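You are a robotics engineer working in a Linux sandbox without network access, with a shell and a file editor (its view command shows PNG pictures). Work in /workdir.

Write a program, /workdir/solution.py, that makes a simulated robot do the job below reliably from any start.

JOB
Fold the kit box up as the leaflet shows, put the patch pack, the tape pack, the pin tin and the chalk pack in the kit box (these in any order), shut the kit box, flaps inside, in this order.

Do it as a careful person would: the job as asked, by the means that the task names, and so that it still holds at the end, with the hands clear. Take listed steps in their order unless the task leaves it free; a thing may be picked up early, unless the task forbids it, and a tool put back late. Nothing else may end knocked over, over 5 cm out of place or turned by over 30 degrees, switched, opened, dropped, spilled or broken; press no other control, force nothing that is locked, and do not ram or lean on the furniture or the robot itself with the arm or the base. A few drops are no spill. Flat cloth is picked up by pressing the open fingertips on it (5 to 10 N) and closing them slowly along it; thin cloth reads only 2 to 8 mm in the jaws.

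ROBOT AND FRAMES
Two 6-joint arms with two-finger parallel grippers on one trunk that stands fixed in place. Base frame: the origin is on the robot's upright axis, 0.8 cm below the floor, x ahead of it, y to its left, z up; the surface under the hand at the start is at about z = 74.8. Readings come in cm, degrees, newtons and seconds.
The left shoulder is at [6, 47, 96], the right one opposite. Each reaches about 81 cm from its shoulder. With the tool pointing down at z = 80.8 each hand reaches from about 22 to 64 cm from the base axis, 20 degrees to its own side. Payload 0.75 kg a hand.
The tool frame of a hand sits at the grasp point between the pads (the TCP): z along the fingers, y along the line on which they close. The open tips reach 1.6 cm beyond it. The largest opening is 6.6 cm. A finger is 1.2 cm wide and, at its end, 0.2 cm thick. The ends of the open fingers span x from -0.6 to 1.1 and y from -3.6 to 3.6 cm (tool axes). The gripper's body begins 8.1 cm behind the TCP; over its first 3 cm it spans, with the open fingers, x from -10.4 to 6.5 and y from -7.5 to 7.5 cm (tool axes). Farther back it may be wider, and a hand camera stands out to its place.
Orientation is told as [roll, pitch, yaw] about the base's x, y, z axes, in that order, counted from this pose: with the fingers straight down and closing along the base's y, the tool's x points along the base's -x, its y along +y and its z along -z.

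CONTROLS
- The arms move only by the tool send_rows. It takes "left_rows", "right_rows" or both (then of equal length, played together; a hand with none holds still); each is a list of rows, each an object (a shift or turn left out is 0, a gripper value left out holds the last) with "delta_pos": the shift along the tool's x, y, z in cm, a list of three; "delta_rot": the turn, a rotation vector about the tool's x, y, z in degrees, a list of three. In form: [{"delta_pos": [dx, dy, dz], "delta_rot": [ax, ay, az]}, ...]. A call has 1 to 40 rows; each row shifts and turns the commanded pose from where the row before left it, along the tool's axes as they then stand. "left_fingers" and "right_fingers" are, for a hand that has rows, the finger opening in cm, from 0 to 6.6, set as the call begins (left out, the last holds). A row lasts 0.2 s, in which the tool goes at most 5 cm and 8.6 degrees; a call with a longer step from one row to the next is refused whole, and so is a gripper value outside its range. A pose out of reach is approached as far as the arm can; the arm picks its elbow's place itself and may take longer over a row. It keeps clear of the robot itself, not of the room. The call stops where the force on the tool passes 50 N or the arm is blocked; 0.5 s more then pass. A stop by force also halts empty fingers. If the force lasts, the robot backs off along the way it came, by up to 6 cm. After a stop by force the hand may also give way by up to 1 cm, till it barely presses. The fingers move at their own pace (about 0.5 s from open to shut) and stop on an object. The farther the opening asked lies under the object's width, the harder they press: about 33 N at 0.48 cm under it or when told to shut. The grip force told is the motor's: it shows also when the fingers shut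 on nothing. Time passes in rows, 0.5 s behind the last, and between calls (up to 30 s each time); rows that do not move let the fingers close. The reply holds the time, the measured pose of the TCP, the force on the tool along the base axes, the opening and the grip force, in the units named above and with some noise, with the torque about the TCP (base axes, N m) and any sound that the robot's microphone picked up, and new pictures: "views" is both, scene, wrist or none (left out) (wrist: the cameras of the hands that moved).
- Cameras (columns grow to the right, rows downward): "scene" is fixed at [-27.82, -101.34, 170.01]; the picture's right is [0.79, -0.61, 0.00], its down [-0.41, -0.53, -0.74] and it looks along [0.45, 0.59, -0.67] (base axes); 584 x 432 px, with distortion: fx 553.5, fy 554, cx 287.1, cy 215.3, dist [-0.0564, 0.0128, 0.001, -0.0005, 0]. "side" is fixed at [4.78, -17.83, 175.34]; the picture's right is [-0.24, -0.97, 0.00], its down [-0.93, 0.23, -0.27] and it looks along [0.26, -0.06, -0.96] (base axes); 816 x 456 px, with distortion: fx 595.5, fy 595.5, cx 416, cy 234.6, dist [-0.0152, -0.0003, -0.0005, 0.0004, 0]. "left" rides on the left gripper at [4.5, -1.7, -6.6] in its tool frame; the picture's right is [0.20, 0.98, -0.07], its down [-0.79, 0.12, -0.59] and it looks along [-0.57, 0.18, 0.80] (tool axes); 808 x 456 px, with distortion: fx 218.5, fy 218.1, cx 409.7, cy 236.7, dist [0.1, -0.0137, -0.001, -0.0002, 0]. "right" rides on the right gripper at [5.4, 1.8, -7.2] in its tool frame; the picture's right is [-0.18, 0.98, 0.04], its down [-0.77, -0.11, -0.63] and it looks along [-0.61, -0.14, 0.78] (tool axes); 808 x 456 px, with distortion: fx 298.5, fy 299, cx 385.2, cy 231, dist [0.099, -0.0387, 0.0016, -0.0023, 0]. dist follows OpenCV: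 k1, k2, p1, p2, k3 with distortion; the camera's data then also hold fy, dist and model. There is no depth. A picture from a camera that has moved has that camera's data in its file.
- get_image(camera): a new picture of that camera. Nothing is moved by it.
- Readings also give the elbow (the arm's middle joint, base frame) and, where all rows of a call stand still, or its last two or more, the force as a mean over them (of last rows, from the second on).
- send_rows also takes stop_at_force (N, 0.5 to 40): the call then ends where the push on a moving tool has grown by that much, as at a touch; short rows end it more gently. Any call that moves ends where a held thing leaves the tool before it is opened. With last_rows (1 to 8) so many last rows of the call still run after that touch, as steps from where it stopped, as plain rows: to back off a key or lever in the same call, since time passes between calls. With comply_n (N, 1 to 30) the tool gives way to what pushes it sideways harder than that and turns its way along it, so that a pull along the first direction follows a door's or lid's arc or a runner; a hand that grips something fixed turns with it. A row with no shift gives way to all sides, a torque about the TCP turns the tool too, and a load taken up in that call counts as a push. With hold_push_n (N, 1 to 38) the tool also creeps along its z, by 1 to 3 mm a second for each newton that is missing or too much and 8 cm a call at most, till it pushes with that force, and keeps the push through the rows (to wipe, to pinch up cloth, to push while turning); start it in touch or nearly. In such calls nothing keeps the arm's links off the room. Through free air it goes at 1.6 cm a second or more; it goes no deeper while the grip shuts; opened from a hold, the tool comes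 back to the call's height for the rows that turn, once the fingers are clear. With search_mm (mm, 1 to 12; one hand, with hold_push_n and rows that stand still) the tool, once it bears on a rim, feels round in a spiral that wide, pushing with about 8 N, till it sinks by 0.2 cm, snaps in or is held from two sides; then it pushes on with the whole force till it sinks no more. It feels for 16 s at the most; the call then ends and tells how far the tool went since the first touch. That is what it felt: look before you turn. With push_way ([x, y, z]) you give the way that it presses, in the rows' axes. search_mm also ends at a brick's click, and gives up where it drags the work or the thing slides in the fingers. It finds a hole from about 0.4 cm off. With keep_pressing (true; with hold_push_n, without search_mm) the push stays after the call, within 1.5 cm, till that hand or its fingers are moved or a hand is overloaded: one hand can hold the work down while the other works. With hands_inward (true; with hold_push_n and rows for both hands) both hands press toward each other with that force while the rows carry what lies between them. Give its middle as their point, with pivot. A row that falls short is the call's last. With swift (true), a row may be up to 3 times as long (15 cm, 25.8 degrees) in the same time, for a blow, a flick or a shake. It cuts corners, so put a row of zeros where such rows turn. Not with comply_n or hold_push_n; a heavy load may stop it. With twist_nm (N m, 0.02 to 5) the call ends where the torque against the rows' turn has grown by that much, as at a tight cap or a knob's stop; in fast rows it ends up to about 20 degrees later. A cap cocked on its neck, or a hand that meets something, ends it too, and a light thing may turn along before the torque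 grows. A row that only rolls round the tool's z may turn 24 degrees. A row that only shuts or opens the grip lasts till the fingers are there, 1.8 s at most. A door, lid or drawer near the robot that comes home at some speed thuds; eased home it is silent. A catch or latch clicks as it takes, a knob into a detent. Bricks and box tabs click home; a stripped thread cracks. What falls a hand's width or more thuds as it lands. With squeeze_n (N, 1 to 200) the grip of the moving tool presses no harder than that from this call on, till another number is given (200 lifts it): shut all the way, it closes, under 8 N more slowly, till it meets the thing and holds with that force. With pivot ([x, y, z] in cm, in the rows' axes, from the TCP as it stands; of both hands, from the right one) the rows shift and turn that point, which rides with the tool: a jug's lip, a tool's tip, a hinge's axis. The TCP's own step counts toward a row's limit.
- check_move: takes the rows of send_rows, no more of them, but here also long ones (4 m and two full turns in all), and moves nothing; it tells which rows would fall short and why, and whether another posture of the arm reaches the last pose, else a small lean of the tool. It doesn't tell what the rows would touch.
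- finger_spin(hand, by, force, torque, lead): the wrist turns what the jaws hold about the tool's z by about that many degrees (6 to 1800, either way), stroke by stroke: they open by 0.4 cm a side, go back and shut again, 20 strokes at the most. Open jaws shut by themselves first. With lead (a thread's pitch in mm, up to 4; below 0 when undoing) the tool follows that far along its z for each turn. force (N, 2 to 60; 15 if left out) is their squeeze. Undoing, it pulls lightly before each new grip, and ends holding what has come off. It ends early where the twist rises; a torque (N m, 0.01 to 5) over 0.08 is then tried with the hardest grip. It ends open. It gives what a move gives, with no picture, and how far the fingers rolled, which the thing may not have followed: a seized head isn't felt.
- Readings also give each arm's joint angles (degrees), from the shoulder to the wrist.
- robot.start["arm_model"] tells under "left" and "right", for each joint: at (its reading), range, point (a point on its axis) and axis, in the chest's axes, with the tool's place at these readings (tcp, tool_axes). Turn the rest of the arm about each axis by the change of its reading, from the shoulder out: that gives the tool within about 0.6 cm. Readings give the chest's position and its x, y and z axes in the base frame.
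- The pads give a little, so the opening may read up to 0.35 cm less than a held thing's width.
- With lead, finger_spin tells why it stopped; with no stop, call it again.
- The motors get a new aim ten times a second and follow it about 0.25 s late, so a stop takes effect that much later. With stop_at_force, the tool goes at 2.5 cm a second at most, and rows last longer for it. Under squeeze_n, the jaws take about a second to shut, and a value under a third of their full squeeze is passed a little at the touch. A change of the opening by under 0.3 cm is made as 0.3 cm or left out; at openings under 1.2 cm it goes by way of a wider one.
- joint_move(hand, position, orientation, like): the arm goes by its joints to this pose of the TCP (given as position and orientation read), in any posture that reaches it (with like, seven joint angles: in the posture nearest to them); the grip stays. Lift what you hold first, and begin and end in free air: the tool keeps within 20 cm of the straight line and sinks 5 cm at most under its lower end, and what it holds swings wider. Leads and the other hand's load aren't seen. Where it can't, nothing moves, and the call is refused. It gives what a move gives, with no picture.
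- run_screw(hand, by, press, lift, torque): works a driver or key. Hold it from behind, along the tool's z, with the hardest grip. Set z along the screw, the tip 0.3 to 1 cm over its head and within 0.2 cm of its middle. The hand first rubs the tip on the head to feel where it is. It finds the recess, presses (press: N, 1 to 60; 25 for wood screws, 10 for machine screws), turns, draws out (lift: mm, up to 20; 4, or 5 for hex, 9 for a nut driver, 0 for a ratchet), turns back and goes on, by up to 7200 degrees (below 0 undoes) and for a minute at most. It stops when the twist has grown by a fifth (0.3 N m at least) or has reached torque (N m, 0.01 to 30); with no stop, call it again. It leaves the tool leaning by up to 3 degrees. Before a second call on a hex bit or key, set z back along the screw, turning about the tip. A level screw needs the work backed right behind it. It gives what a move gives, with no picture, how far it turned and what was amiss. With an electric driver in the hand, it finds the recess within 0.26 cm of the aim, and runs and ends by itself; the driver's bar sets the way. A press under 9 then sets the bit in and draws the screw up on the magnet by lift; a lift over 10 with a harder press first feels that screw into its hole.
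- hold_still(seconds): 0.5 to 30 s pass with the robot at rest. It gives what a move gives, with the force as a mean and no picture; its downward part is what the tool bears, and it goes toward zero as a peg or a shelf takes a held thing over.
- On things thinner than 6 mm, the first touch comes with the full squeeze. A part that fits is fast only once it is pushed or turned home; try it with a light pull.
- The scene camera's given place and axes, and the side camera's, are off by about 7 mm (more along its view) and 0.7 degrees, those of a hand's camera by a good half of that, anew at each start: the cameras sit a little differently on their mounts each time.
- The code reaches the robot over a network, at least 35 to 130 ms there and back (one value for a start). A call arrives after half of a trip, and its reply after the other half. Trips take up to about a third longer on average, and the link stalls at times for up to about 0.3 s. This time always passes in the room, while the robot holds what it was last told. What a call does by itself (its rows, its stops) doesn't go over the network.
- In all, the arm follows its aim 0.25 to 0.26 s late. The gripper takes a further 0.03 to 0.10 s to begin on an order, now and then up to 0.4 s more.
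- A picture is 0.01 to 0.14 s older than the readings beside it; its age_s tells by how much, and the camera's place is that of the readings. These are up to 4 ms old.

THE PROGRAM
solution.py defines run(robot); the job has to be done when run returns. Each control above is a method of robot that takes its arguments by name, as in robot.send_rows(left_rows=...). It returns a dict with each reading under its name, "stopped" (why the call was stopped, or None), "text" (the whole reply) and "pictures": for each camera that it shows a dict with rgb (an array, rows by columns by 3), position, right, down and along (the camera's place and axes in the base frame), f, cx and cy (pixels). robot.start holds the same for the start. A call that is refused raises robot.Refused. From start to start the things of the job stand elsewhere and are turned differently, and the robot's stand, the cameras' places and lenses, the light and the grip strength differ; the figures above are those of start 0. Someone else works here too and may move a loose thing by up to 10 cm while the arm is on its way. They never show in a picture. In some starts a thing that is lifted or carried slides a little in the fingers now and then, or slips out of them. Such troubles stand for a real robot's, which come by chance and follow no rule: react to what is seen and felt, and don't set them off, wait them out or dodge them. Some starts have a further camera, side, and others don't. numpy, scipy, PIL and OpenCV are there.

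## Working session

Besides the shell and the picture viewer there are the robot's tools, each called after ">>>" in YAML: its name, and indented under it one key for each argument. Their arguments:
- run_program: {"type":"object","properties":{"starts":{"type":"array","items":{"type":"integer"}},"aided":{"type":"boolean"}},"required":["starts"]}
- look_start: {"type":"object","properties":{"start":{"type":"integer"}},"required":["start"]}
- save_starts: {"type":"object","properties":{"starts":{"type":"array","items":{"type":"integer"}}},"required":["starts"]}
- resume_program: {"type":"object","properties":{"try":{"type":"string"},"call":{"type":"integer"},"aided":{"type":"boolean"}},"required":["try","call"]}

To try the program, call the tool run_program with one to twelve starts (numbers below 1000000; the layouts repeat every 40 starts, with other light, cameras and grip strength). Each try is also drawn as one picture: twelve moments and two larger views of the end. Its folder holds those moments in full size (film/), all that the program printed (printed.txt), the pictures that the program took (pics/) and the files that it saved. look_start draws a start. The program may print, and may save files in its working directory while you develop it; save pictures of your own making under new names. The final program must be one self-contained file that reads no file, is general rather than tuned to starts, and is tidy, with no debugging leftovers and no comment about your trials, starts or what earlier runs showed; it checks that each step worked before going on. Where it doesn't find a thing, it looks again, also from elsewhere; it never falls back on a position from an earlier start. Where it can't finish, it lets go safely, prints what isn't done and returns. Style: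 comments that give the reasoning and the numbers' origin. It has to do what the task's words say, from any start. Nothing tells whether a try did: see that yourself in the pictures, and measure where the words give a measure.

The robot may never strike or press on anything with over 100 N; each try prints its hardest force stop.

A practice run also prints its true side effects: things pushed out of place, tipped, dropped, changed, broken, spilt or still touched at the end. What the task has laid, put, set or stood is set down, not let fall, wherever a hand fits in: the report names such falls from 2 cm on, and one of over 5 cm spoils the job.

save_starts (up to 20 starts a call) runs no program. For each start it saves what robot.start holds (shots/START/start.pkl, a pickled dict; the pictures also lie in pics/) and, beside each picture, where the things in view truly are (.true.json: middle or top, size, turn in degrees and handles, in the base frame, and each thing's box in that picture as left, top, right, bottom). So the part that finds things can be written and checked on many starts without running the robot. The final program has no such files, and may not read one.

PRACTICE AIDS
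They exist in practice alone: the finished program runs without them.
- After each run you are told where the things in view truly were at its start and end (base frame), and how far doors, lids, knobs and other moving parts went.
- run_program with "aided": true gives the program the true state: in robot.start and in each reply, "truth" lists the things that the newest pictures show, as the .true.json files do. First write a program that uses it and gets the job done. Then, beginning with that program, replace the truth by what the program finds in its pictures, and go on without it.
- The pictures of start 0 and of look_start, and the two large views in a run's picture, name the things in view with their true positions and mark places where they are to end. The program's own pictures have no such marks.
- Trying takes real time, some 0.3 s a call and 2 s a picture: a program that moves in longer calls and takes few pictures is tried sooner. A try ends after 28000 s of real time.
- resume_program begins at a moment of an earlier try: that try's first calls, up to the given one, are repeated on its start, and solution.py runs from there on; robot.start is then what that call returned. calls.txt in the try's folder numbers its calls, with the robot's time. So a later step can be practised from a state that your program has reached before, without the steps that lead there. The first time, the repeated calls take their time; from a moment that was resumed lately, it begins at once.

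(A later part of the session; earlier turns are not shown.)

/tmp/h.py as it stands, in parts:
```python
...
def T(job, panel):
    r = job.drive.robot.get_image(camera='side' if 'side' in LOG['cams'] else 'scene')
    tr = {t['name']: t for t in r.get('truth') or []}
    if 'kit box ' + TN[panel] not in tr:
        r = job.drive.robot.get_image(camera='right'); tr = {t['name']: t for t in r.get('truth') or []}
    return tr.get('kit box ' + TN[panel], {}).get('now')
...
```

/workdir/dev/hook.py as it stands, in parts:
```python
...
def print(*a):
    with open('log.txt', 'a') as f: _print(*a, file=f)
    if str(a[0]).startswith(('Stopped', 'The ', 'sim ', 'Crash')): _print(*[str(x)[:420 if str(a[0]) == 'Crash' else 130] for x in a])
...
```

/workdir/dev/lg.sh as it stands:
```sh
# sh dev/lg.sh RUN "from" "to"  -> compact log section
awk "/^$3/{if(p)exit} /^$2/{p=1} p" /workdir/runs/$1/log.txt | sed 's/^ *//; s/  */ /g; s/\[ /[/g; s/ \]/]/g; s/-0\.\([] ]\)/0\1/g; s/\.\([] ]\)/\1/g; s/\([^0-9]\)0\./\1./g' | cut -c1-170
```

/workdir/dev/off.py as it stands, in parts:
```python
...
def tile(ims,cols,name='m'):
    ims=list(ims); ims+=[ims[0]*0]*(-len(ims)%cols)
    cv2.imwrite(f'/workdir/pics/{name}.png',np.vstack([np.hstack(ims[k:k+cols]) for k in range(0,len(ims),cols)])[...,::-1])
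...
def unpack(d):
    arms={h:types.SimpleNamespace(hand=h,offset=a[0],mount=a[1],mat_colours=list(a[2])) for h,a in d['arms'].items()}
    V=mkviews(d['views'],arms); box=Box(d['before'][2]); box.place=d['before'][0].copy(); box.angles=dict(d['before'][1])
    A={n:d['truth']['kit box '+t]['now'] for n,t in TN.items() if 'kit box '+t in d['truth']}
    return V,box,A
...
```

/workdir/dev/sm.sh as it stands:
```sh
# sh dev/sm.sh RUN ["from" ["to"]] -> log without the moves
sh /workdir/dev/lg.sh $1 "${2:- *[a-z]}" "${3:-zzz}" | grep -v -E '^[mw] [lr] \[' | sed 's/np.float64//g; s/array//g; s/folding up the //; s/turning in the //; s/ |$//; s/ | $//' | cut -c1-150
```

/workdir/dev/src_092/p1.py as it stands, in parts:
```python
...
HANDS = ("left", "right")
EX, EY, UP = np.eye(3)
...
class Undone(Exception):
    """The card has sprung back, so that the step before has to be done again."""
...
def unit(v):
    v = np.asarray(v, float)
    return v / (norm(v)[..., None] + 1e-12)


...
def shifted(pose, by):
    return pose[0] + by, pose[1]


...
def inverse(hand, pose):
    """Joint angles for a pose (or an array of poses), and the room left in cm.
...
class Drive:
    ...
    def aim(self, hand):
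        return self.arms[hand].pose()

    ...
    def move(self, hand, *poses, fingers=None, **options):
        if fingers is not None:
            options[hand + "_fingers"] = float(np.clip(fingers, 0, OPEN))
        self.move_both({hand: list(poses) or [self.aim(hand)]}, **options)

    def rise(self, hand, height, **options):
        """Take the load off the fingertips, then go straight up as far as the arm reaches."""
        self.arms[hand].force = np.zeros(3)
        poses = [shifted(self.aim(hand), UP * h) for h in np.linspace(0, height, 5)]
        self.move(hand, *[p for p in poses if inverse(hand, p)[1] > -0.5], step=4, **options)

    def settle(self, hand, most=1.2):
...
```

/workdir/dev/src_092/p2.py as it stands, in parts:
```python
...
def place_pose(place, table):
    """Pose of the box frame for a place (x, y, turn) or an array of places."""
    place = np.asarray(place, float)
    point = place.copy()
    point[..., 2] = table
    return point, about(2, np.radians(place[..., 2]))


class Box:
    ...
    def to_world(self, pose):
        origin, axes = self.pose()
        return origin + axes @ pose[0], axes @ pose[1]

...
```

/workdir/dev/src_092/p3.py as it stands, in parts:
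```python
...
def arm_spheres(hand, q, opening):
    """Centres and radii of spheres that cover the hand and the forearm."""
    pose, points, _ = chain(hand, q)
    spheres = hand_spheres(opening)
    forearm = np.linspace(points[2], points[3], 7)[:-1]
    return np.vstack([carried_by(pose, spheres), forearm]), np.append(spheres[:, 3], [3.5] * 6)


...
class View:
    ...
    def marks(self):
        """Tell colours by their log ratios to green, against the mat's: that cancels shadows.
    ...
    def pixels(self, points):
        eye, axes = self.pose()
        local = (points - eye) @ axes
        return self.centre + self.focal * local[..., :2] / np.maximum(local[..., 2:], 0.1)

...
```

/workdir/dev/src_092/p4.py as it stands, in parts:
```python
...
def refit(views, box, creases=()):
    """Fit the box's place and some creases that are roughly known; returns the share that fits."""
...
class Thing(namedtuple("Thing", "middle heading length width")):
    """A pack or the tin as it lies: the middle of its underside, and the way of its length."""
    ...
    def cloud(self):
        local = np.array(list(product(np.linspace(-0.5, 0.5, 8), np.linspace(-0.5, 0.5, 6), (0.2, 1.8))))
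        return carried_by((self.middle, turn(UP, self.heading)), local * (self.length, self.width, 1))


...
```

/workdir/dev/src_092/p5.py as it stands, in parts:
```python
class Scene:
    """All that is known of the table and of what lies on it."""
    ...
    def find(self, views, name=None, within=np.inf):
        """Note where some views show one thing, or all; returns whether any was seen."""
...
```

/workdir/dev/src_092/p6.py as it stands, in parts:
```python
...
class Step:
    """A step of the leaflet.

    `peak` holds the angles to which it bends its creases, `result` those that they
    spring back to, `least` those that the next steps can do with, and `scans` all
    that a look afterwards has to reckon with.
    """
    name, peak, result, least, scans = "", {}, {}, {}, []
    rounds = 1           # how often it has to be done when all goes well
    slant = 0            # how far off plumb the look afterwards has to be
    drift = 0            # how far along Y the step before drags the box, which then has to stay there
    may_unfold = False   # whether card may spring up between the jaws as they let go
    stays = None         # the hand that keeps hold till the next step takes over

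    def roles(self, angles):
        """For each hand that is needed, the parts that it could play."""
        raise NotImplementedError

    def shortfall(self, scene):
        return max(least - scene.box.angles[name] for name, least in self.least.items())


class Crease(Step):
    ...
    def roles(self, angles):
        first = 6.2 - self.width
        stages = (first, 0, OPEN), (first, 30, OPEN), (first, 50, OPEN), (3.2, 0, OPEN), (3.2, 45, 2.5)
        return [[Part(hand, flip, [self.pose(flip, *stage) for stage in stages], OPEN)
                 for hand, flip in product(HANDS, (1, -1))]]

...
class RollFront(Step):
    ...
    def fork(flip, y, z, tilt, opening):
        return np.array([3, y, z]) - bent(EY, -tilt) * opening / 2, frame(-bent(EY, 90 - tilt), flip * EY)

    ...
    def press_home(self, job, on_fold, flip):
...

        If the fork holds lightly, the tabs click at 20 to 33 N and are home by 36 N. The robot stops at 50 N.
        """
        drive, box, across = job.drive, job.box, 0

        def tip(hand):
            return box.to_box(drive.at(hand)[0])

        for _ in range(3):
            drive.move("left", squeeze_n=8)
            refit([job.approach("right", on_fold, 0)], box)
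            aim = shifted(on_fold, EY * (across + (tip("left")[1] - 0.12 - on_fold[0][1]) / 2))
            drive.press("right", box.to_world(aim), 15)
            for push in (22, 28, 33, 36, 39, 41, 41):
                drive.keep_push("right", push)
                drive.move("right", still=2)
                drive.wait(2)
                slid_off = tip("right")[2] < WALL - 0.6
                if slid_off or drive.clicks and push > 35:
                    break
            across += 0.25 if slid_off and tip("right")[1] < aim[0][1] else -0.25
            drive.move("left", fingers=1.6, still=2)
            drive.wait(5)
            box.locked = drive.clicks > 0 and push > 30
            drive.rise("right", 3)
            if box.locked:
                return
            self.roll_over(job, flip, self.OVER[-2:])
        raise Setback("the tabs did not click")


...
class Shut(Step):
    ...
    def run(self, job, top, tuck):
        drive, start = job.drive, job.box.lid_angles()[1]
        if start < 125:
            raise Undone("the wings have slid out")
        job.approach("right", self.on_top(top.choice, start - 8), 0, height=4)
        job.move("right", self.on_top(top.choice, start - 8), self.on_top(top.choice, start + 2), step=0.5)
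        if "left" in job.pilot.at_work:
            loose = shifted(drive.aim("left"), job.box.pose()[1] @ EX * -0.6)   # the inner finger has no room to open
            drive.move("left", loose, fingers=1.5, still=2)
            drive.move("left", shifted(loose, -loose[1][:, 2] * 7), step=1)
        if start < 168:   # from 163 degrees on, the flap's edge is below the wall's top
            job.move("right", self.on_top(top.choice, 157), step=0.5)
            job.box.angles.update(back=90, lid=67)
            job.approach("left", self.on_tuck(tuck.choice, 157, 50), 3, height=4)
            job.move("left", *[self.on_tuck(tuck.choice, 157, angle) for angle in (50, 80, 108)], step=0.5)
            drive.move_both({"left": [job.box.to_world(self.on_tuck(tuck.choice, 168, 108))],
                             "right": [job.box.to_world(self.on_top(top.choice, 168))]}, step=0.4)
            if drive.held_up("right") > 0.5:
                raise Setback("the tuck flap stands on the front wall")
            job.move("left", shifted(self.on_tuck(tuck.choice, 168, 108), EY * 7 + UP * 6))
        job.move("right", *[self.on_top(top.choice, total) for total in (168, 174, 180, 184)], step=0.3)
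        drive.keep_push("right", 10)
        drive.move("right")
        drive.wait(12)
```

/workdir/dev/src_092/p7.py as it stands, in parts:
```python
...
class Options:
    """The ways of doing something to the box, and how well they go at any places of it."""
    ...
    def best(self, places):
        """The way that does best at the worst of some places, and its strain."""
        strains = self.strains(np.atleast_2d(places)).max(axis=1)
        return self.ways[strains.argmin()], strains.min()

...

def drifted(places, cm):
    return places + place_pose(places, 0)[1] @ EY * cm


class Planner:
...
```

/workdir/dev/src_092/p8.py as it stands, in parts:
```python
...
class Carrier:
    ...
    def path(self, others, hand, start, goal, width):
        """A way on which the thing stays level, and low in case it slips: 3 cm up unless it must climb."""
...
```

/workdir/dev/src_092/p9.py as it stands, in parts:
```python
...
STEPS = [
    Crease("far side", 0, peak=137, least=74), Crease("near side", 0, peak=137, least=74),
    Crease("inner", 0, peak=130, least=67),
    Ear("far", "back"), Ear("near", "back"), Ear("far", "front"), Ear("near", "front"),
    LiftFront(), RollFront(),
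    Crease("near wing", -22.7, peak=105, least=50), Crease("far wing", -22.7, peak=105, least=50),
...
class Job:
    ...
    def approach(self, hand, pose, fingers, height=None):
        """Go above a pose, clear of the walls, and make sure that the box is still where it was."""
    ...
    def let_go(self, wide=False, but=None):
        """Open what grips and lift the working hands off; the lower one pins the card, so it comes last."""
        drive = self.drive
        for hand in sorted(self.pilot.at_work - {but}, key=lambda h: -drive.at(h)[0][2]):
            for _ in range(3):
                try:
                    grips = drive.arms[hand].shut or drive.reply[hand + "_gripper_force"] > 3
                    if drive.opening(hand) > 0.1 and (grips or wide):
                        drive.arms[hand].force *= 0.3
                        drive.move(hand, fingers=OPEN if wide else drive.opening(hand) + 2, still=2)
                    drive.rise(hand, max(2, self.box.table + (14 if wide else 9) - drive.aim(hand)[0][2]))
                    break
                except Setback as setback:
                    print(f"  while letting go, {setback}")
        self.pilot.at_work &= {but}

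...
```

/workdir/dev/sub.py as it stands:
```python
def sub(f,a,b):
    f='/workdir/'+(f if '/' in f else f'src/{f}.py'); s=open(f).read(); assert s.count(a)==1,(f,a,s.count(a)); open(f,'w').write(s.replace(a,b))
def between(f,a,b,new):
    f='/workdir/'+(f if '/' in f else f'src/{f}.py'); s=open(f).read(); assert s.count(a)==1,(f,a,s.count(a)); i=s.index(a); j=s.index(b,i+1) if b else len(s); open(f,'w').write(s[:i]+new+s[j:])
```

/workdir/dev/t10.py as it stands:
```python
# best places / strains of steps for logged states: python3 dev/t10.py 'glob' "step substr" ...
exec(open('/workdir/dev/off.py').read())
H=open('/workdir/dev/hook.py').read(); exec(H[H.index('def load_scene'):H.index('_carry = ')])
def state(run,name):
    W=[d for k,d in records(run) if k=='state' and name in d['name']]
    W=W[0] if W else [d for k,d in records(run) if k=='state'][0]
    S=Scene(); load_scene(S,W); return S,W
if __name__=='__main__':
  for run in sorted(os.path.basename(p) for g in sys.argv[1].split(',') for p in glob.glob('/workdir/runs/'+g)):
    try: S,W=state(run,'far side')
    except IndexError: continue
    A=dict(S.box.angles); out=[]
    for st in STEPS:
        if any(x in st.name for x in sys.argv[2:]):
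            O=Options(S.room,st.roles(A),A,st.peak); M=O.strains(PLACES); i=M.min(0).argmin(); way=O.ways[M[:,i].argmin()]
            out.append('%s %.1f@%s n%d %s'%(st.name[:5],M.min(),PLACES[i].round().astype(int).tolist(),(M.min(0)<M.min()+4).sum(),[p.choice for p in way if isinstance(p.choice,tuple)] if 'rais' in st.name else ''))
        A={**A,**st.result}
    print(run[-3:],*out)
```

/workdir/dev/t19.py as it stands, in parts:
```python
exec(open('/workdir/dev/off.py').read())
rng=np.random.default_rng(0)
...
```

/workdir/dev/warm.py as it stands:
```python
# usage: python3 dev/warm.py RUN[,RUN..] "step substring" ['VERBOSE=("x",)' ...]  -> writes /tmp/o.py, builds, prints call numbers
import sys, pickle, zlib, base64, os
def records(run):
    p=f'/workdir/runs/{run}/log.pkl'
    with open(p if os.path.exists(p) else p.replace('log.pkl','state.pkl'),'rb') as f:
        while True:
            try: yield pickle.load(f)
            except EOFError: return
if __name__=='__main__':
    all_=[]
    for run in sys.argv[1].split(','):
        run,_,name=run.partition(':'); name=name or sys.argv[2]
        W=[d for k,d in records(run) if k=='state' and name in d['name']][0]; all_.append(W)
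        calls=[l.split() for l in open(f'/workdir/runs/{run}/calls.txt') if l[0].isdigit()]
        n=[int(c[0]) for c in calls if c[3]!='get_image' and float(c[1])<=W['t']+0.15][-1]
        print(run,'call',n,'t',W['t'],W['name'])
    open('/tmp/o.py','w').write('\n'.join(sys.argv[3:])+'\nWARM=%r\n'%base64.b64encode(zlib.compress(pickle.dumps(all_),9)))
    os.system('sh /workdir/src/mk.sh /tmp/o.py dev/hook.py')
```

```bash
cd /workdir; for r in 136 142 156; do sh dev/lg.sh 092_start$r "locking" "folding" | grep -B2 -A3 "out of reach" | cut -c1-200 | head -14; grep "out of reach" runs/092_start$r/log.txt | cut -c1-420 | head -2; echo; done
```

```text
w l [2.7 8 1.5] e[0 .1 -.2] F[2 -1 -2] w1.56/0 t.4 ri=85 in=95
m r [-6.8 7.6 8.9] e[.2 -.1 0] F[-1 1 -4] w.00/25 t-28.0 ns=89 nfe=89
[1305] right hand out of reach, approached as far as the arm can: row 4 (row 4: the arm would meet the other arm; short by .8 cm and .0 degrees) ('l', array([-49., 60., 4
while letting go, a move fell short
[1307] right hand out of reach, approached as far as the arm can: row 2 (row 2: the arm would meet the other arm; short by .7 cm and .0 degrees) ('l', array([-49., 60., 4
while letting go, a move fell short
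[1309] right hand out of reach, approached as far as the arm can: row 2 (row 2: the arm would meet the other arm; short by .6 cm and .0 degrees) ('l', array([-49., 60., 4
while letting go, a move fell short
m l [2.6 8.1 1.4] e[-.1 .2 -.3] F[8 -7 -3] w6.59/0 t.4 
m l [2.7 8.1 14.3] e[0 .2 .3] F[1 -1 -2] w6.59/0 t.2 
   [1305] right hand out of reach, approached as far as the arm can: row 4 (row 4: the arm would meet the other arm; short by 0.8 cm and 0.0 degrees) ('l', array([-49.,  60.,  45.,  -1.,  71., -41.]), 'aim', array([-49.,  60.,  46.,  -1.,  71., -41.])) ('r', array([ 67.,  39.,  73., -29.,  52.,  -0.]), 'aim', array([ 67.,  37.,  72., -27.,  54.,  -2.]))
   [1307] right hand out of reach, approached as far as the arm can: row 2 (row 2: the arm would meet the other arm; short by 0.7 cm and 0.0 degrees) ('l', array([-49.,  60.,  45.,  -1.,  71., -41.]), 'aim', array([-49.,  60.,  46.,  -1.,  71., -41.])) ('r', array([ 67.,  39.,  73., -29.,  52.,  -0.]), 'aim', array([ 67.,  37.,  72., -27.,  54.,  -2.]))

m l [2.7 8 1.7] e[-.1 0 0] F[5 -4 -2] w1.62/0 t.0 ri=93 in=86 fs=89
w l [2.7 8 1.7] e[-.1 0 0] F[4 -4 -2] w1.62/0 t.0 
[1326] right hand out of reach, approached as far as the arm can: row 6 (row 6: the arm would meet the other arm; short by .8 cm and .0 degrees) ('l', array([-45., 48., 6
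a move fell short
[1328] right hand out of reach, approached as far as the arm can: row 2 (row 2: the arm would meet the other arm; short by 1.9 cm and 1.0 degrees) ('l', array([-45., 48.,
while letting go, a move fell short
[1330] right hand out of reach, approached as far as the arm can: row 2 (row 2: the arm would meet the other arm; short by 1.8 cm and 1.0 degrees) ('l', array([-45., 48.,
while letting go, a move fell short
[1332] right hand out of reach, approached as far as the arm can: row 2 (row 2: the arm would meet the other arm; short by 1.3 cm and 1.0 degrees) ('l', array([-45., 48.,
while letting go, a move fell short
m l [2.7 8 1.7] e[-.1 0 0] F[5 -3 -2] w6.59/0 t.0 
m l [2.7 8 13.8] e[-.1 .1 -.2] F[1 -1 -2] w6.59/0 t.1 
   [1326] right hand out of reach, approached as far as the arm can: row 6 (row 6: the arm would meet the other arm; short by 0.8 cm and 0.0 degrees) ('l', array([-45.,  48.,  69.,   3.,  64., -35.]), 'aim', array([-45.,  48.,  68.,   3.,  64., -35.])) ('r', array([ 65.,  44.,  70.,  -4.,  33., -17.]), 'aim', array([ 65.,  43.,  71.,  -4.,  34., -16.]))
   [1328] right hand out of reach, approached as far as the arm can: row 2 (row 2: the arm would meet the other arm; short by 1.9 cm and 1.0 degrees) ('l', array([-45.,  48.,  69.,   3.,  64., -35.]), 'aim', array([-45.,  48.,  68.,   3.,  64., -35.])) ('r', array([ 65.,  44.,  70.,  -4.,  33., -17.]), 'aim', array([ 65.,  39.,  67.,  -3.,  41., -18.]))

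m r [-7 7.6 14] e[0 -.1 0] F[0 1 -2] w.00/25 t-15.1 
m l [2.7 7.9 2] e[.2 0 .3] F[3 -3 -1] w6.60/0 t-.1 
[1348] left hand out of reach, approached as far as the arm can: row 3 (row 3: the arm would meet the other arm; short by 3.0 cm and .0 degrees) ('l', array([-44., 43., 7
while letting go, a move fell short
m l [2.5 8 4.8] e[0 .1 0] F[-2 1 -1] w6.60/0 t.2 
[1351] left hand out of reach, approached as far as the arm can: row 2 (row 2: the arm would meet the other arm; short by 2.6 cm and 1.0 degrees) ('l', array([-44., 43., 
while letting go, a move fell short
m l [2.5 8.1 4.8] e[0 0 0] F[-1 1 0] w6.60/0 t.3 
[1354] left hand out of reach, approached as far as the arm can: row 2 (row 2: the arm would meet the other arm; short by 2.7 cm and 1.0 degrees) ('l', array([-44., 43., 
while letting go, a move fell short
[1356] left hand out of reach, approached as far as the arm can: row 1 (row 1: the arm would meet the other arm; short by 2.3 cm and .0 degrees) ('l', array([-44., 43., 7
[1382] look .65 [40.3 4.1 -7.6] d[.3 -.1 .4] fr=89(89) ri=88(91) in=98(87) fs=88(89) ns=91(89) |
   [1348] left hand out of reach, approached as far as the arm can: row 3 (row 3: the arm would meet the other arm; short by 3.0 cm and 0.0 degrees) ('l', array([-44.,  43.,  74.,   5.,  65., -39.]), 'aim', array([-44.,  36.,  68.,   5.,  78., -39.])) ('r', array([ 67.,  45.,  60.,  -6.,  43., -14.]), 'aim', array([ 67.,  45.,  60.,  -6.,  43., -14.]))
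   [1351] left hand out of reach, approached as far as the arm can: row 2 (row 2: the arm would meet the other arm; short by 2.6 cm and 1.0 degrees) ('l', array([-44.,  43.,  74.,   5.,  65., -39.]), 'aim', array([-44.,  36.,  69.,   5.,  78., -39.])) ('r', array([ 67.,  45.,  60.,  -6.,  43., -14.]), 'aim', array([ 67.,  45.,  60.,  -6.,  43., -14.]))
```

```bash
cd /workdir; cat > dev/t20.py <<'E'
__name__='x'
exec(open('/workdir/dev/t10.py').read())
def G(L,R,ol=1.6):
    a,b=arm_spheres('left',L,ol),arm_spheres('right',R,0); M=cdist(a[0],b[0])-1.35*(a[1][:,None]+b[1])+1
    return round(M.min(),1),tuple(int(i) for i in np.unravel_index(M.argmin(),M.shape))
for L,R in (((-49,60,45,-1,71,-41),(67,39,73,-29,52,0)),((-45,48,69,3,64,-35),(65,44,70,-4,33,-17)),((-44,43,75,5,65,-39),(67,45,60,-6,43,-14))):
    print(G(np.radians(L),np.radians(R)))
for run in ('092_start136','092_start142','092_start156','092_start160','092_start186'):
    S,W=state(run,'locking'); A=dict(S.box.angles); st=STEPS[8]; O=Options(S.room,st.roles(A),A,st.peak)
    S2,_=state(run,'near wing'); S.box.place=S2.box.place
    (hold,roll),s=O.best(S.box.place); off={h:W['arms'][h]['offset'] for h in HANDS}
    q=lambda h,p: inverse(h,S.box.to_world(p))[0]-off[h]
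    L=q('left',st.fork(roll.choice,8.3,1.7,0,0.8)); print(run,S.box.place,round(s,1),hold.poses[1][1][:,2],hold.poses[1][1][:,0],hold.poses[0][1][:,0])
    for p in hold.poses[:2]:
        for nm,d in (('up',UP),('axis',-p[1][:,2]),('axis2',unit(-p[1][:,2]*(2,2,1)))):
            print('  ',nm,[G(L,q('right',shifted(p,d*h)))[0] for h in (0,3,6,9,12,15)],G(L,q('right',shifted(p,d*6)))[1])
E
python3 dev/t20.py | sed 's/np.float64//g'
```

```text
((-1.1), (20, 4))
((0.9), (21, 4))
((0.0), (21, 4))
092_start136 [40.68 -3.6  -7.81] 4.4 [ 0.45  0.26 -0.85] [ 0.12 -0.97 -0.23] [0.   0.84 0.54]
   up [(2.9), (2.2), (2.8), (4.1), (3.7), (4.5)] (1, 6)
   axis [(2.9), (3.8), (5.6), (7.9), (10.0), (11.6)] (1, 6)
   axis2 [(2.9), (4.6), (6.9), (9.5), (12.2), (15.0)] (1, 6)
   up [(1.7), (0.6), (-1.2), (-1.8), (-1.0), (0.9)] (20, 4)
   axis [(1.7), (1.9), (1.8), (2.6), (4.2), (5.9)] (20, 4)
   axis2 [(1.7), (2.9), (3.7), (5.1), (7.1), (9.0)] (20, 4)
092_start142 [40.17  2.16 -7.63] 0.9 [ 0.22  0.5  -0.84] [ 0.13 -0.87 -0.48] [0.   0.84 0.54]
   up [(3.0), (3.0), (4.2), (4.1), (4.4), (5.7)] (1, 6)
   axis [(3.0), (4.6), (6.7), (9.1), (10.5), (12.3)] (1, 6)
   axis2 [(3.0), (5.3), (7.8), (10.6), (13.4), (15.8)] (1, 6)
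   up [(1.9), (0.4), (-0.1), (0.2), (1.0), (2.3)] (21, 4)
   axis [(1.9), (2.0), (3.0), (4.6), (6.7), (8.9)] (21, 4)
   axis2 [(1.9), (2.9), (4.5), (6.6), (9.0), (11.6)] (21, 4)
092_start156 [40.34  4.13 -7.55] 0.1 [ 0.22  0.5  -0.84] [ 0.13 -0.87 -0.48] [0.   0.84 0.54]
   up [(2.8), (2.4), (3.3), (4.1), (4.0), (5.0)] (1, 6)
   axis [(2.8), (4.0), (5.9), (8.3), (10.2), (11.9)] (1, 6)
   axis2 [(2.8), (4.7), (7.1), (9.8), (12.5), (15.4)] (1, 6)
   up [(2.3), (1.0), (-0.1), (-0.9), (-0.7), (0.7)] (21, 4)
   axis [(2.3), (2.3), (2.7), (3.9), (5.5), (7.4)] (21, 4)
   axis2 [(2.3), (3.2), (4.4), (6.1), (8.2), (10.6)] (21, 4)
092_start160 [38.    2.14  0.47] 8.1 [ 0.22  0.5  -0.84] [-0.13  0.87  0.48] [0.   0.84 0.54]
   up [(2.8), (2.4), (3.4), (4.0), (4.0), (5.1)] (1, 6)
   axis [(2.8), (4.0), (6.0), (8.4), (10.2), (12.0)] (1, 6)
   axis2 [(2.8), (4.7), (7.2), (9.8), (12.6), (15.5)] (1, 6)
   up [(2.6), (2.9), (2.4), (2.8), (2.4), (2.9)] (10, 0)
   axis [(2.6), (4.1), (5.4), (6.9), (8.4), (10.2)] (10, 0)
   axis2 [(2.6), (4.5), (6.2), (8.6), (11.2), (13.3)] (7, 13)
092_start186 [40.29 -2.58  6.46] 2.6 [ 0.45  0.26 -0.85] [ 0.12 -0.97 -0.23] [0.   0.84 0.54]
   up [(2.8), (2.5), (3.4), (4.3), (4.2), (5.2)] (1, 6)
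   axis [(2.8), (4.0), (6.0), (8.4), (10.4), (12.1)] (1, 6)
   axis2 [(2.8), (4.7), (7.2), (9.8), (12.6), (15.4)] (1, 6)
   up [(3.8), (3.8), (3.3), (3.4), (4.0), (4.2)] (22, 1)
   axis [(3.8), (5.2), (6.5), (7.9), (9.7), (11.9)] (22, 1)
   axis2 [(3.8), (5.9), (8.1), (10.2), (12.5), (14.9)] (7, 16)
```

```bash
cd /workdir; python3 - <<'E'
import sys; sys.path.insert(0,'dev')
from sub import *
sub('p1','''    def rise(self, hand, height, **options):
        """Take the load off the fingertips, then go straight up as far as the arm reaches."""
        self.arms[hand].force = np.zeros(3)
        poses = [shifted(self.aim(hand), UP * h) for h in np.linspace(0, height, 5)]
        self.move(hand, *[p for p in poses if inverse(hand, p)[1] > -0.5], step=4, **options)
''','''    def rise(self, hand, height, backing=0):
        """Take the load off the fingertips and go up as far as the arm reaches; a tilted hand may also back off."""
        self.arms[hand].force = np.zeros(3)
        way = UP - backing * self.aim(hand)[1][:, 2] * (1, 1, 0)
        poses = [shifted(self.aim(hand), way * h) for h in np.linspace(0, height, 5)]
        self.move(hand, *[p for p in poses if inverse(hand, p)[1] > -0.5], step=4)
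''')
sub('p6','''            refit([job.approach("right", on_fold, 0)], box)
''','''            refit([job.approach("right", shifted(on_fold, on_fold[1][:, 2] * (-4, -4, 0)), 0)], box)
''')
sub('p6','''            drive.rise("right", 3)
            if box.locked:''','''            drive.rise("right", 5, backing=2.4)   # straight above, its bracket would meet the left forearm
            if box.locked:''')
sub('p9','''            for _ in range(3):
                try:
                    grips''','''            for backing in (0, 1.5, 3):
                try:
                    grips''')
sub('p9','''(14 if wide else 9) - drive.aim(hand)[0][2]))''','''(14 if wide else 9) - drive.aim(hand)[0][2]), backing)''')
sub('p7','''def drifted(places, cm):
    return places + place_pose(places, 0)[1] @ EY * cm
''','''def drifted(places, cm):
    """Where the box gets to when its near side is dragged along Y: it turns about the far one."""
    return places + place_pose(places, 0)[1] @ EY * cm / 2 - UP * np.degrees(cm / 17.3)
''')
sub('p6','''    drift = 0            # how far along Y the step before drags the box, which then has to stay there''','''    drift = 0            # how far the step before drags the box, which then has to stay there''')
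sub('p6','''            raise Undone("the wings have slid out")
''','''            raise Undone("the wings have slid out")
        if "left" in job.pilot.at_work:   # nobody has moved what that hand is holding
            job.doubted = job.box.place
''')
E
sh dev/sm.sh 092_start171 | grep -n -E "aside|find|chalk" | cut -c1-170 | head -40; sh dev/lg.sh 092_start171 "packing the chalk" zzz | head -24
```

```text
2:find () {} True
4:find () {} True
5:find () {} True
7:setting the tape pack aside
8:find ('tape pack',) {'within': 12} True ('ta', ([56.7, 1.6]), 136, 7.6, 3.8, 'd', ([-.1, 0]))
23:setting the patch pack aside
24:find ('patch pack',) {'within': 12} True ('pa', ([41.6, 3.4]), 21, 5.3, 5.3, 'd', ([.1, 0]))
25:setting the chalk pack aside
26:find ('chalk pack',) {'within': 12} True ('ch', ([31.6, -.6]), 35, 5.6, 4.2, 'd', ([.1, .1]))
39:setting the pin tin aside
40:find ('pin tin',) {'within': 12} True ('pi', ([34 , 17.6]), 90, 4.6, 4.6, 'd', ([0 , -.2]))
65:find ('tape pack',) {'within': 12} True ('ta', ([40 , 33.2]), 31, 7.7, 3.9, 'd', ([0 , .2]))
67:find ('tape pack',) {'within': 4} True ('ta', ([34.7, 4.9]), 17, 7.8, 3.7, 'd', ([-.2, .5]))
69:find ('pin tin',) {'within': 12} True ('pi', ([61.8, 34.8]), 45, 4.7, 4.5, 'd', ([-.2, -.2]))
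71:find ('pin tin',) {'within': 4} True ('pi', ([41.6, 7]), 135, 4.7, 4.5, 'd', ([-.2, .4]))
73:find ('patch pack',) {'within': 12} True ('pa', ([42., 47]), 121, 5.1, 5.1, 'd', ([-., 0]))
75:find ('patch pack',) {'within': 4} True ('pa', ([35.9, .1]), 104, 5.5, 5.5, 'd', ([-.2, .3]))
76:packing the chalk pack
77:find ('chalk pack',) {'within': 12} True ('ch', ([38.2, 57.7]), 35, 6.3, 3.3, 'd', ([.2, -1.3]))
78:the chalk pack slipped out
80:find ('chalk pack',) {'within': 12} False ('ch', ([42.9, .1]), 35, 6.3, 3.3, 'd', ([., 0]))
81:find ('chalk pack',) {'within': 15} True ('ch', ([35.5, -5.9]), 45, 4.6, 3.5, 'd', ([-7.4, -6]))
82:find ('chalk pack',) {'within': 12} True ('ch', ([34.8, -7.1]), 18, 5.3, 2.7, 'd', ([-.7, -1.2]))
88:setting the chalk pack aside
89:find ('chalk pack',) {'within': 12} False ('ch', ([34.9, -7.2]), 18, 5.3, 2.7, 'd', ([., 0]))
90:find ('chalk pack',) {'within': 15} False ('ch', ([34.9, -7.2]), 18, 5.3, 2.7, 'd', ([., 0]))
91:find ('chalk pack',) {} False ('ch', ([34.9, -7.2]), 18, 5.3, 2.7, 'd', ([., 0]))
92:find ('chalk pack',) {} False ('ch', ([34.9, -7.2]), 18, 5.3, 2.7, 'd', ([., 0]))
93:the chalk pack is nowhere to be seen
94:find ('chalk pack',) {'within': 12} False ('ch', ([34.9, -7.2]), 18, 5.3, 2.7, 'd', ([., 0]))
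95:find ('chalk pack',) {'within': 15} False ('ch', ([34.9, -7.2]), 18, 5.3, 2.7, 'd', ([., 0]))
96:find ('chalk pack',) {} False ('ch', ([34.9, -7.2]), 18, 5.3, 2.7, 'd', ([., 0]))
97:find ('chalk pack',) {} False ('ch', ([34.9, -7.2]), 18, 5.3, 2.7, 'd', ([., 0]))
98:the chalk pack is nowhere to be seen
100:setting the chalk pack aside
101:find ('chalk pack',) {'within': 12} False ('ch', ([34.9, -7.2]), 18, 5.3, 2.7, 'd', ([., 0]))
102:find ('chalk pack',) {'within': 15} False ('ch', ([34.9, -7.2]), 18, 5.3, 2.7, 'd', ([., 0]))
103:find ('chalk pack',) {} False ('ch', ([34.9, -7.2]), 18, 5.3, 2.7, 'd', ([., 0]))
104:find ('chalk pack',) {} False ('ch', ([34.9, -7.2]), 18, 5.3, 2.7, 'd', ([., 0]))
105:the chalk pack is nowhere to be seen
packing the chalk pack
find ('chalk pack',) {'within': 12} True ('ch', array([38.2, 57.7]), 35, 6.3, 3.3, 'd', array([.2, -1.3]))
m l [14.7 52.2 3] e[-.1 0 0] F[0 0 1] w6.60/0 t.4 
m l [14.9 52 .6] e[0 -.2 .2] F[-3 -1 8] w6.57/0 t-.6 
m l [15.2 52.3 .7] e[.4 .1 .2] F[-1 -1 8] w5.38/6 t-1.0 
m l [3.7 -4.3 7.8] e[0 0 -.1] F[-2 6 0] w.00/0 t.0 
m l [3.5 -4.3 3.5] e[-.2 -.1 0] F[1 0 2] w.00/0 t.3 
m l [3.6 -4.3 .6] e[-.1 -.1 -.1] F[0 1 2] w.00/0 t-.1 
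w l [3.6 -4.3 .6] e[-.1 -.1 -.1] F[0 1 1] w.00/0 t-.1 
the chalk pack slipped out
m l [3.8 -4.3 9] e[.1 0 0] F[1 0 -3] w.00/0 t-.4 
[2220] look .58 [38.2 3.2 15.6] d[0 0 -.2] |
find ('chalk pack',) {'within': 12} False ('ch', array([42.9, .1]), 35, 6.3, 3.3, 'd', array([., 0]))
find ('chalk pack',) {'within': 15} True ('ch', array([35.5, -5.9]), 45, 4.6, 3.5, 'd', array([-7.4, -6]))
find ('chalk pack',) {'within': 12} True ('ch', array([34.8, -7.1]), 18, 5.3, 2.7, 'd', array([-.7, -1.2]))
m r [-6 -9.2 3] e[0 0 0] F[1 0 2] w6.60/0 t-.2 
m r [-5.9 -9.4 .6] e[.1 -.2 .1] F[-1 -1 4] w6.60/0 t-.1 ba=16
m r [-5.9 -9.4 .5] e[.1 -.2 0] F[-1 0 5] w5.74/6 t-.3 ba=13
w r [-6 -9.2 7.5] e[0 0 0] F[3 3 0] w.00/0 t.1 ba=18
the move was stopped in row 5 (right hand): the held thing left the tool; the commanded pose is now the measured one
m r [-6.2 -9.3 9.3] e[-.1 -.2 -.3] F[0 0 -2] w.00/0 t.5 
[2301] look .41 [37.6 3.3 17.8] d[-.6 .1 2.2] |
[2318] look .43 [37.6 3.4 17.9] d[-.7 .1 2.4] |
[2318] look6 .42 [37.6 3.4 17.9] d[-.7 .1 2.4] |
```

```bash
cd /workdir; cat > dev/t21.py <<'E'
# views of find records: python3 dev/t21.py RUN name t0 t1
exec(open('/workdir/dev/off.py').read())
run,name,t0,t1=sys.argv[1],sys.argv[2],float(sys.argv[3]),float(sys.argv[4]); ims=[]
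for k,d in records(run):
    if k=='find' and d['args'][0] and name in d['args'][0][0] and t0<d['t']<t1:
        V,box,A=unpack(d); S=Scene(); S.box=box; S.things={n:Thing(*t) for n,t in d['things'].items()}; n=d['args'][0][0]
        r=S.find(V,n,**d['args'][1]); T=d['truth'].get(n,{})
        print(int(d['t']),r,S.things.get(n),{k:T.get(k) for k in ('middle','top','turn','size','t')})
        for v in V[:2]:
            im=v.rgb.copy(); im[v.clear==0]//=2
            for p in v.pixels(S.things[n].cloud()[1::2]): cv2.circle(im,tuple(np.clip(p,-999,9999).astype(int).tolist()),1,(255,0,255),-1)
            ims.append(cv2.resize(im,None,fx=.65,fy=.65,interpolation=cv2.INTER_AREA))
tile(ims[:6],2)
E
python3 dev/t21.py 092_start171 chalk 2000 2300 | sed 's/np.float[0-9]*//g'
```

```text
2176 True Thing(middle=array([38.24, 57.68, 73.16]), heading=34.82447052001953, length=(6.2960515975952145), width=(3.340790367126465)) {'middle': None, 'top': None, 'turn': None, 'size': [5.6, 4.1, 1.8], 't': 2176.8}
2235 False Thing(middle=array([42.89,  0.08, 73.16]), heading=34.82447052001953, length=(6.2960515975952145), width=(3.340790367126465)) {'middle': None, 'top': None, 'turn': None, 'size': [5.6, 4.1, 1.8], 't': 2235.8}
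2259 True Thing(middle=array([35.5 , -5.9 , 73.46]), heading=44.999900817871094, length=(4.6254840850830075), width=(3.4941137790679933)) {'middle': None, 'top': None, 'turn': None, 'size': [5.6, 4.1, 1.8], 't': 2259.1}
2265 True Thing(middle=array([34.83, -7.09, 73.16]), heading=18.43497657775879, length=(5.2861381530761715), width=(2.693067169189453)) {'middle': None, 'top': None, 'turn': None, 'size': [5.6, 4.1, 1.8], 't': 2265.3}
```

View /workdir/pics/m.png

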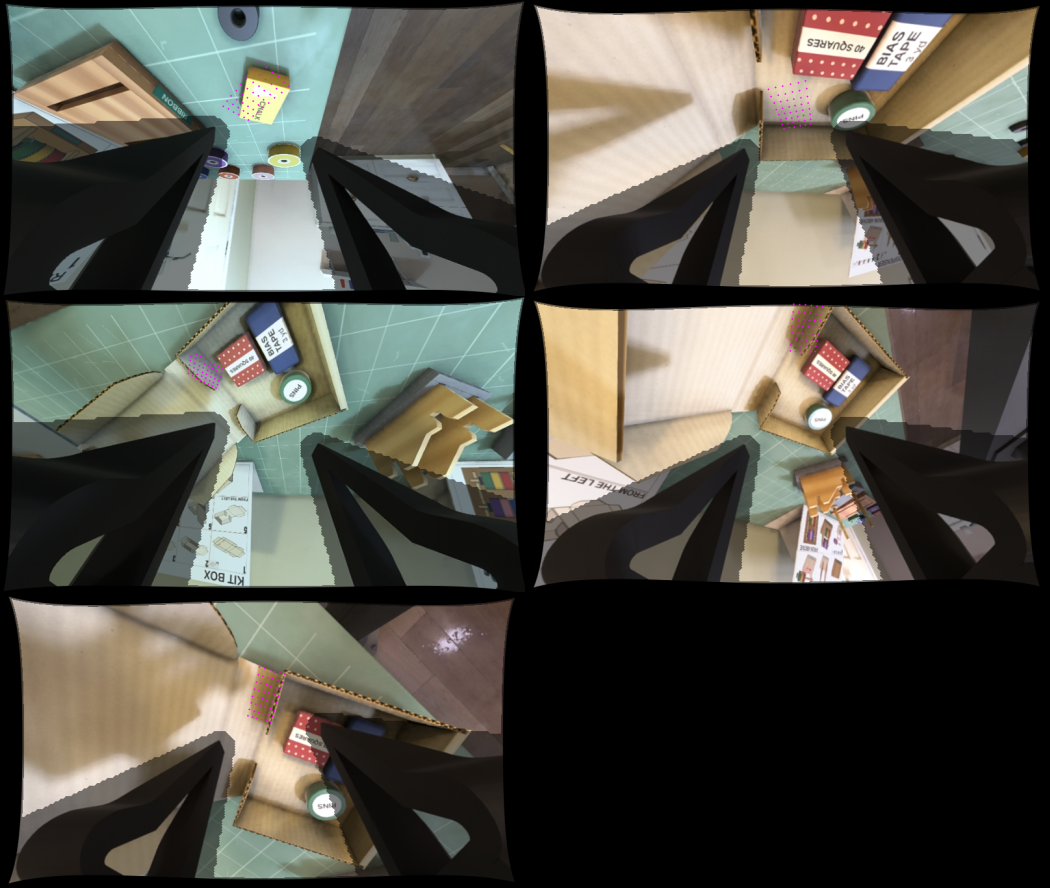

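```bash
cd /workdir; cat > dev/t22.py <<'E'
exec(open('/workdir/dev/off.py').read())
for k,d in records('092_start171'):
    if k=='find' and 2170<d['t']<2180:
        (v,),box,A=unpack(d); n='chalk pack'; print(d['truth'][n],d['things'][n],np.array(v.arm.mat_colours)[-3:],np.percentile(v.arm.mat_colours,35,axis=0))
        print([v.rgb[y,x].tolist() for x,y in ((425,140),(390,170),(410,112),(350,150),(460,100),(200,130))])
        ims=[v.rgb]+[np.dstack([np.uint8(v.marks[n,0])*255,np.uint8(v.marks[n,1])*255,np.uint8(v.marks['mat'])*255])]
        tile([cv2.resize(i[50:250,280:520],None,fx=2,fy=2) for i in ims],2)
E
python3 dev/t22.py | sed 's/np.float[0-9]*//g'
```

```text
{'name': 'chalk pack', 'centre': [37.8, 58.7, 73.9], 'size': [5.6, 4.1, 1.8], 'yaw': 59.0, 'tilt': 0, 'foot_top_z': [73.0, 74.8], 't': 2176.8} (array([38.  , 59.  , 73.16]), (240.0), 5.2, 3.8) [[  0.79   0.95 177.21]
 [  0.76   0.98 202.2 ]
 [  0.76   0.98 202.2 ]] [  0.76   0.95 166.84]
[[250, 255, 189], [249, 255, 181], [133, 107, 45], [170, 221, 219], [157, 206, 207], [200, 169, 134]]
```

View /workdir/pics/m.png

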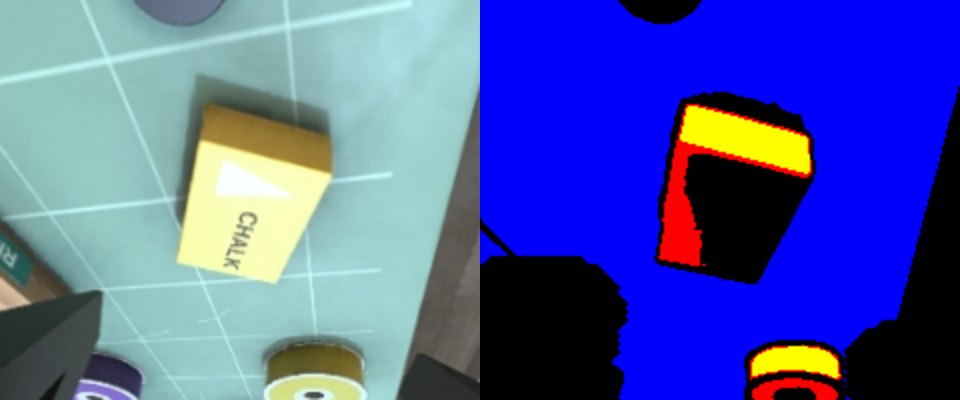

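```bash
cd /workdir; for r in runs/09[012]*; do grep -B3 "not properly" $r/log.txt | sed 's/^ *//; s/  */ /g; s/\[ /[/g; s/ \]/]/g' | grep -v "^--" | awk -v r=$(basename $r) '{a[NR%4]=$0} /not properly/{print r, $2, "|", a[(NR-2)%4], "|", a[(NR-1)%4]}' | sed 's/m \([lr]\) \[[^]]* \([^ ]*\)\]/\1 z\2/g'; done | cut -c1-190; grep -h -c "slipped out\|left the tool" runs/09[012]*/log.txt | tr '\n' ' '
```

```text
091_start174 tape | l z0.4 e[0.1 0. 0.] F[-4 2 2] w5.93/0 t-0.2  | l z0.4 e[0.2 -0.1 0.] F[-3 2 2] w0.00/0 t0.0 
091_start193 tape | l z0.3 e[0.1 -0.1 -0.2] F[2 -1 2] w6.00/0 t0.1  | l z0.2 e[0. -0.1 -0.2] F[0 -1 0] w0.00/23 t0.2 
092_start136 pin | l z0.3 e[0. 0.2 -0.1] F[0 0 2] w6.59/0 t-0.0  | l z0.2 e[-0.2 0.1 -0.2] F[0 1 1] w0.00/0 t-0.0 
092_start185 patch | l z0.2 e[-0.2 0. -0.3] F[-4 0 2] w6.59/0 t-0.4  | l z0.1 e[-0. -0.1 -0.3] F[-2 0 1] w0.00/23 t-0.2 
092_start193 pin | l z0.1 e[-0.3 0.3 -0.3] F[-2 3 2] w6.60/0 t0.7  | l z0.1 e[-0.2 0. -0.3] F[1 -2 0] w0.00/0 t0.2 
0 0 7 0 0 7 0 0 0 5 0 0 0 0 0 0 1 2 0 0 0 
```

```bash
cd /workdir; for r in runs/091_start174 runs/091_start193 runs/092_start136 runs/092_start185 runs/092_start193; do grep -A8 "not properly" $r/log.txt | grep find | head -1 | sed 's/array//g; s/  */ /g' | cut -c1-150; done; grep "left the tool\|slipped out" runs/09[012]*/log.txt | cut -c1-130 | sort | uniq -c | head; grep -B4 -A6 "left the tool" runs/091_start160/log.txt | head -24 | sed 's/  */ /g' | cut -c1-140
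```

```text
 find ('tape pack',) {'within': 12} True ('ta', ([38.3, 9.4]), 124, 7.5, 3.7, 'd', ([-8.4, -0.9]))
 find ('tape pack',) {'within': 12} True ('ta', ([53.4, 2.2]), 56, 7.8, 3.8, 'd', ([ 4.1, -4.9]))
 find ('pin tin',) {'within': 12} True ('pi', ([38.6, 4.7]), 90, 4.9, 4.6, 'd', ([ 6.1, -8. ]))
 find ('patch pack',) {'within': 12} False ('pa', ([47. , 9.6]), 62, 5.6, 5.5, 'd', ([0., 0.]))
 find ('pin tin',) {'within': 12} False ('pi', ([28. , 11.1]), 90, 4.9, 4.6, 'd', ([0., 0.]))
      5 runs/091_start142/log.txt:  the move was stopped in row 27 (left hand): the held thing left the tool; the commanded pose is now th
      1 runs/091_start142/log.txt:  the move was stopped in row 28 (left hand): the held thing left the tool; the commanded pose is now th
      1 runs/091_start142/log.txt:  the move was stopped in row 29 (left hand): the held thing left the tool; the commanded pose is now th
      7 runs/091_start160/log.txt:  the move was stopped in row 29 (left hand): the held thing left the tool; the commanded pose is now th
      1 runs/091_start185/log.txt:  the move was stopped in row 1 (left hand): the held thing left the tool; the commanded pose is now the
      4 runs/091_start185/log.txt:  the move was stopped in row 29 (left hand): the held thing left the tool; the commanded pose is now th
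      1 runs/092_start160/log.txt:  the move was stopped in row 7 (left hand): the held thing left the tool; the commanded pose is now the
      1 runs/092_start171/log.txt:  the chalk pack slipped out
      1 runs/092_start171/log.txt:  the move was stopped in row 5 (right hand): the held thing left the tool; the commanded pose is now th
 m l [-9.5 -3.3 16.2] e[-0.1 -0.2 0.5] F[ 5 -7 0] w0.21/17 t-5.3 
 m r [6.5 7.7 7.1] e[-0. 0.1 -0.1] F[ 2 2 -2] w0.00/15 t31.7 li=9
 m r [ 9.9 -3.9 14.5] e[ 0.1 0.1 -0. ] F[ 5 5 -2] w0.00/15 t31.2 ba=89
 m l [-8.6 -3.2 15.7] e[-0.5 -0.1 -0.1] F[-6 5 2] w0.27/16 t-0.8 r [ 9.1 -4.5 14.4] e[ 0.9 -0.5 -0.2] F[7 3 0] w0.00/15 t31.2 ba=81 li=23 fw
 the move was stopped in row 29 (left hand): the held thing left the tool; the commanded pose is now the measured one
 m r [6.9 5.2 9.2] e[-0. -0.1 -0.3] F[ 1 2 -3] w0.00/15 t31.4 ba=39 nbe=93
 m l [-7.9 6.5 9.2] e[-0.1 0. -0.3] F[ 3 -1 -4] w0.00/25 t0.5 
 [2331] look 0.75 [ 33.4 -8.3 -24.1] d[-0.5 1.2 -3.7] ba=40(39?) li=13(15) tu=99(103) fw=60(61) nw=66(63) |
 m r [6.5 7.6 6.4] e[0. 0. 0.] F[0 0 2] w0.00/25 t31.1 
 m r [6.5 7.5 5.6] e[ 0. -0.1 -0.1] F[1 1 3] w0.00/25 t31.5 
 m r [6.5 7.5 5.5] e[ 0. -0.1 -0.2] F[-1 -3 9] w0.00/25 t31.6 
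--
 m l [-9.6 -3.5 16.1] e[-0.2 -0.4 0.4] F[ 5 -4 0] w0.21/15 t-5.2 
 m r [6.5 7.5 7.1] e[ 0. -0.1 -0.1] F[ 1 1 -2] w0.00/25 t31.4 li=19
 m r [ 9.9 -4. 14.5] e[-0. -0. -0.1] F[ 4 5 -2] w0.00/25 t31.3 ba=81
 m l [-8.5 -3.1 15.6] e[-0.3 -0.1 -0.2] F[-8 5 1] w0.30/18 t-0.8 r [ 9.3 -4.3 14.5] e[ 1.1 -0.4 -0.1] F[ 7 4 -1] w0.00/25 t30.9 ba=72 li=34 
 the move was stopped in row 29 (left hand): the held thing left the tool; the commanded pose is now the measured one
 m r [7.1 5.1 9.4] e[ 0. -0.1 -0.3] F[ 1 1 -3] w0.00/25 t31.6 ba=39 fw=70 nw=63
 m l [-7.8 6.6 9.3] e[-0. 0.1 -0.3] F[ 4 -2 -4] w0.00/26 t0.6 
 [2403] look 0.70 [ 32.6 -7.4 -30.3] d[-0.8 1. -6.2] ba=40(39) li=14(16) tu=99(102) fw=60(61) nw=67(63) |
 moving the box to [34.0, -10.0, -22.5]
 m r [ 8.7 -0.1 3.3] e[-0.1 -0.1 -0. ] F[-1 1 1] w3.54/0 t3.2 
 m r [ 8.7 -0.3 2.9] e[-0.1 -0.3 -0.4] F[-2 -5 0] w0.18/32 t3.3 
--
```

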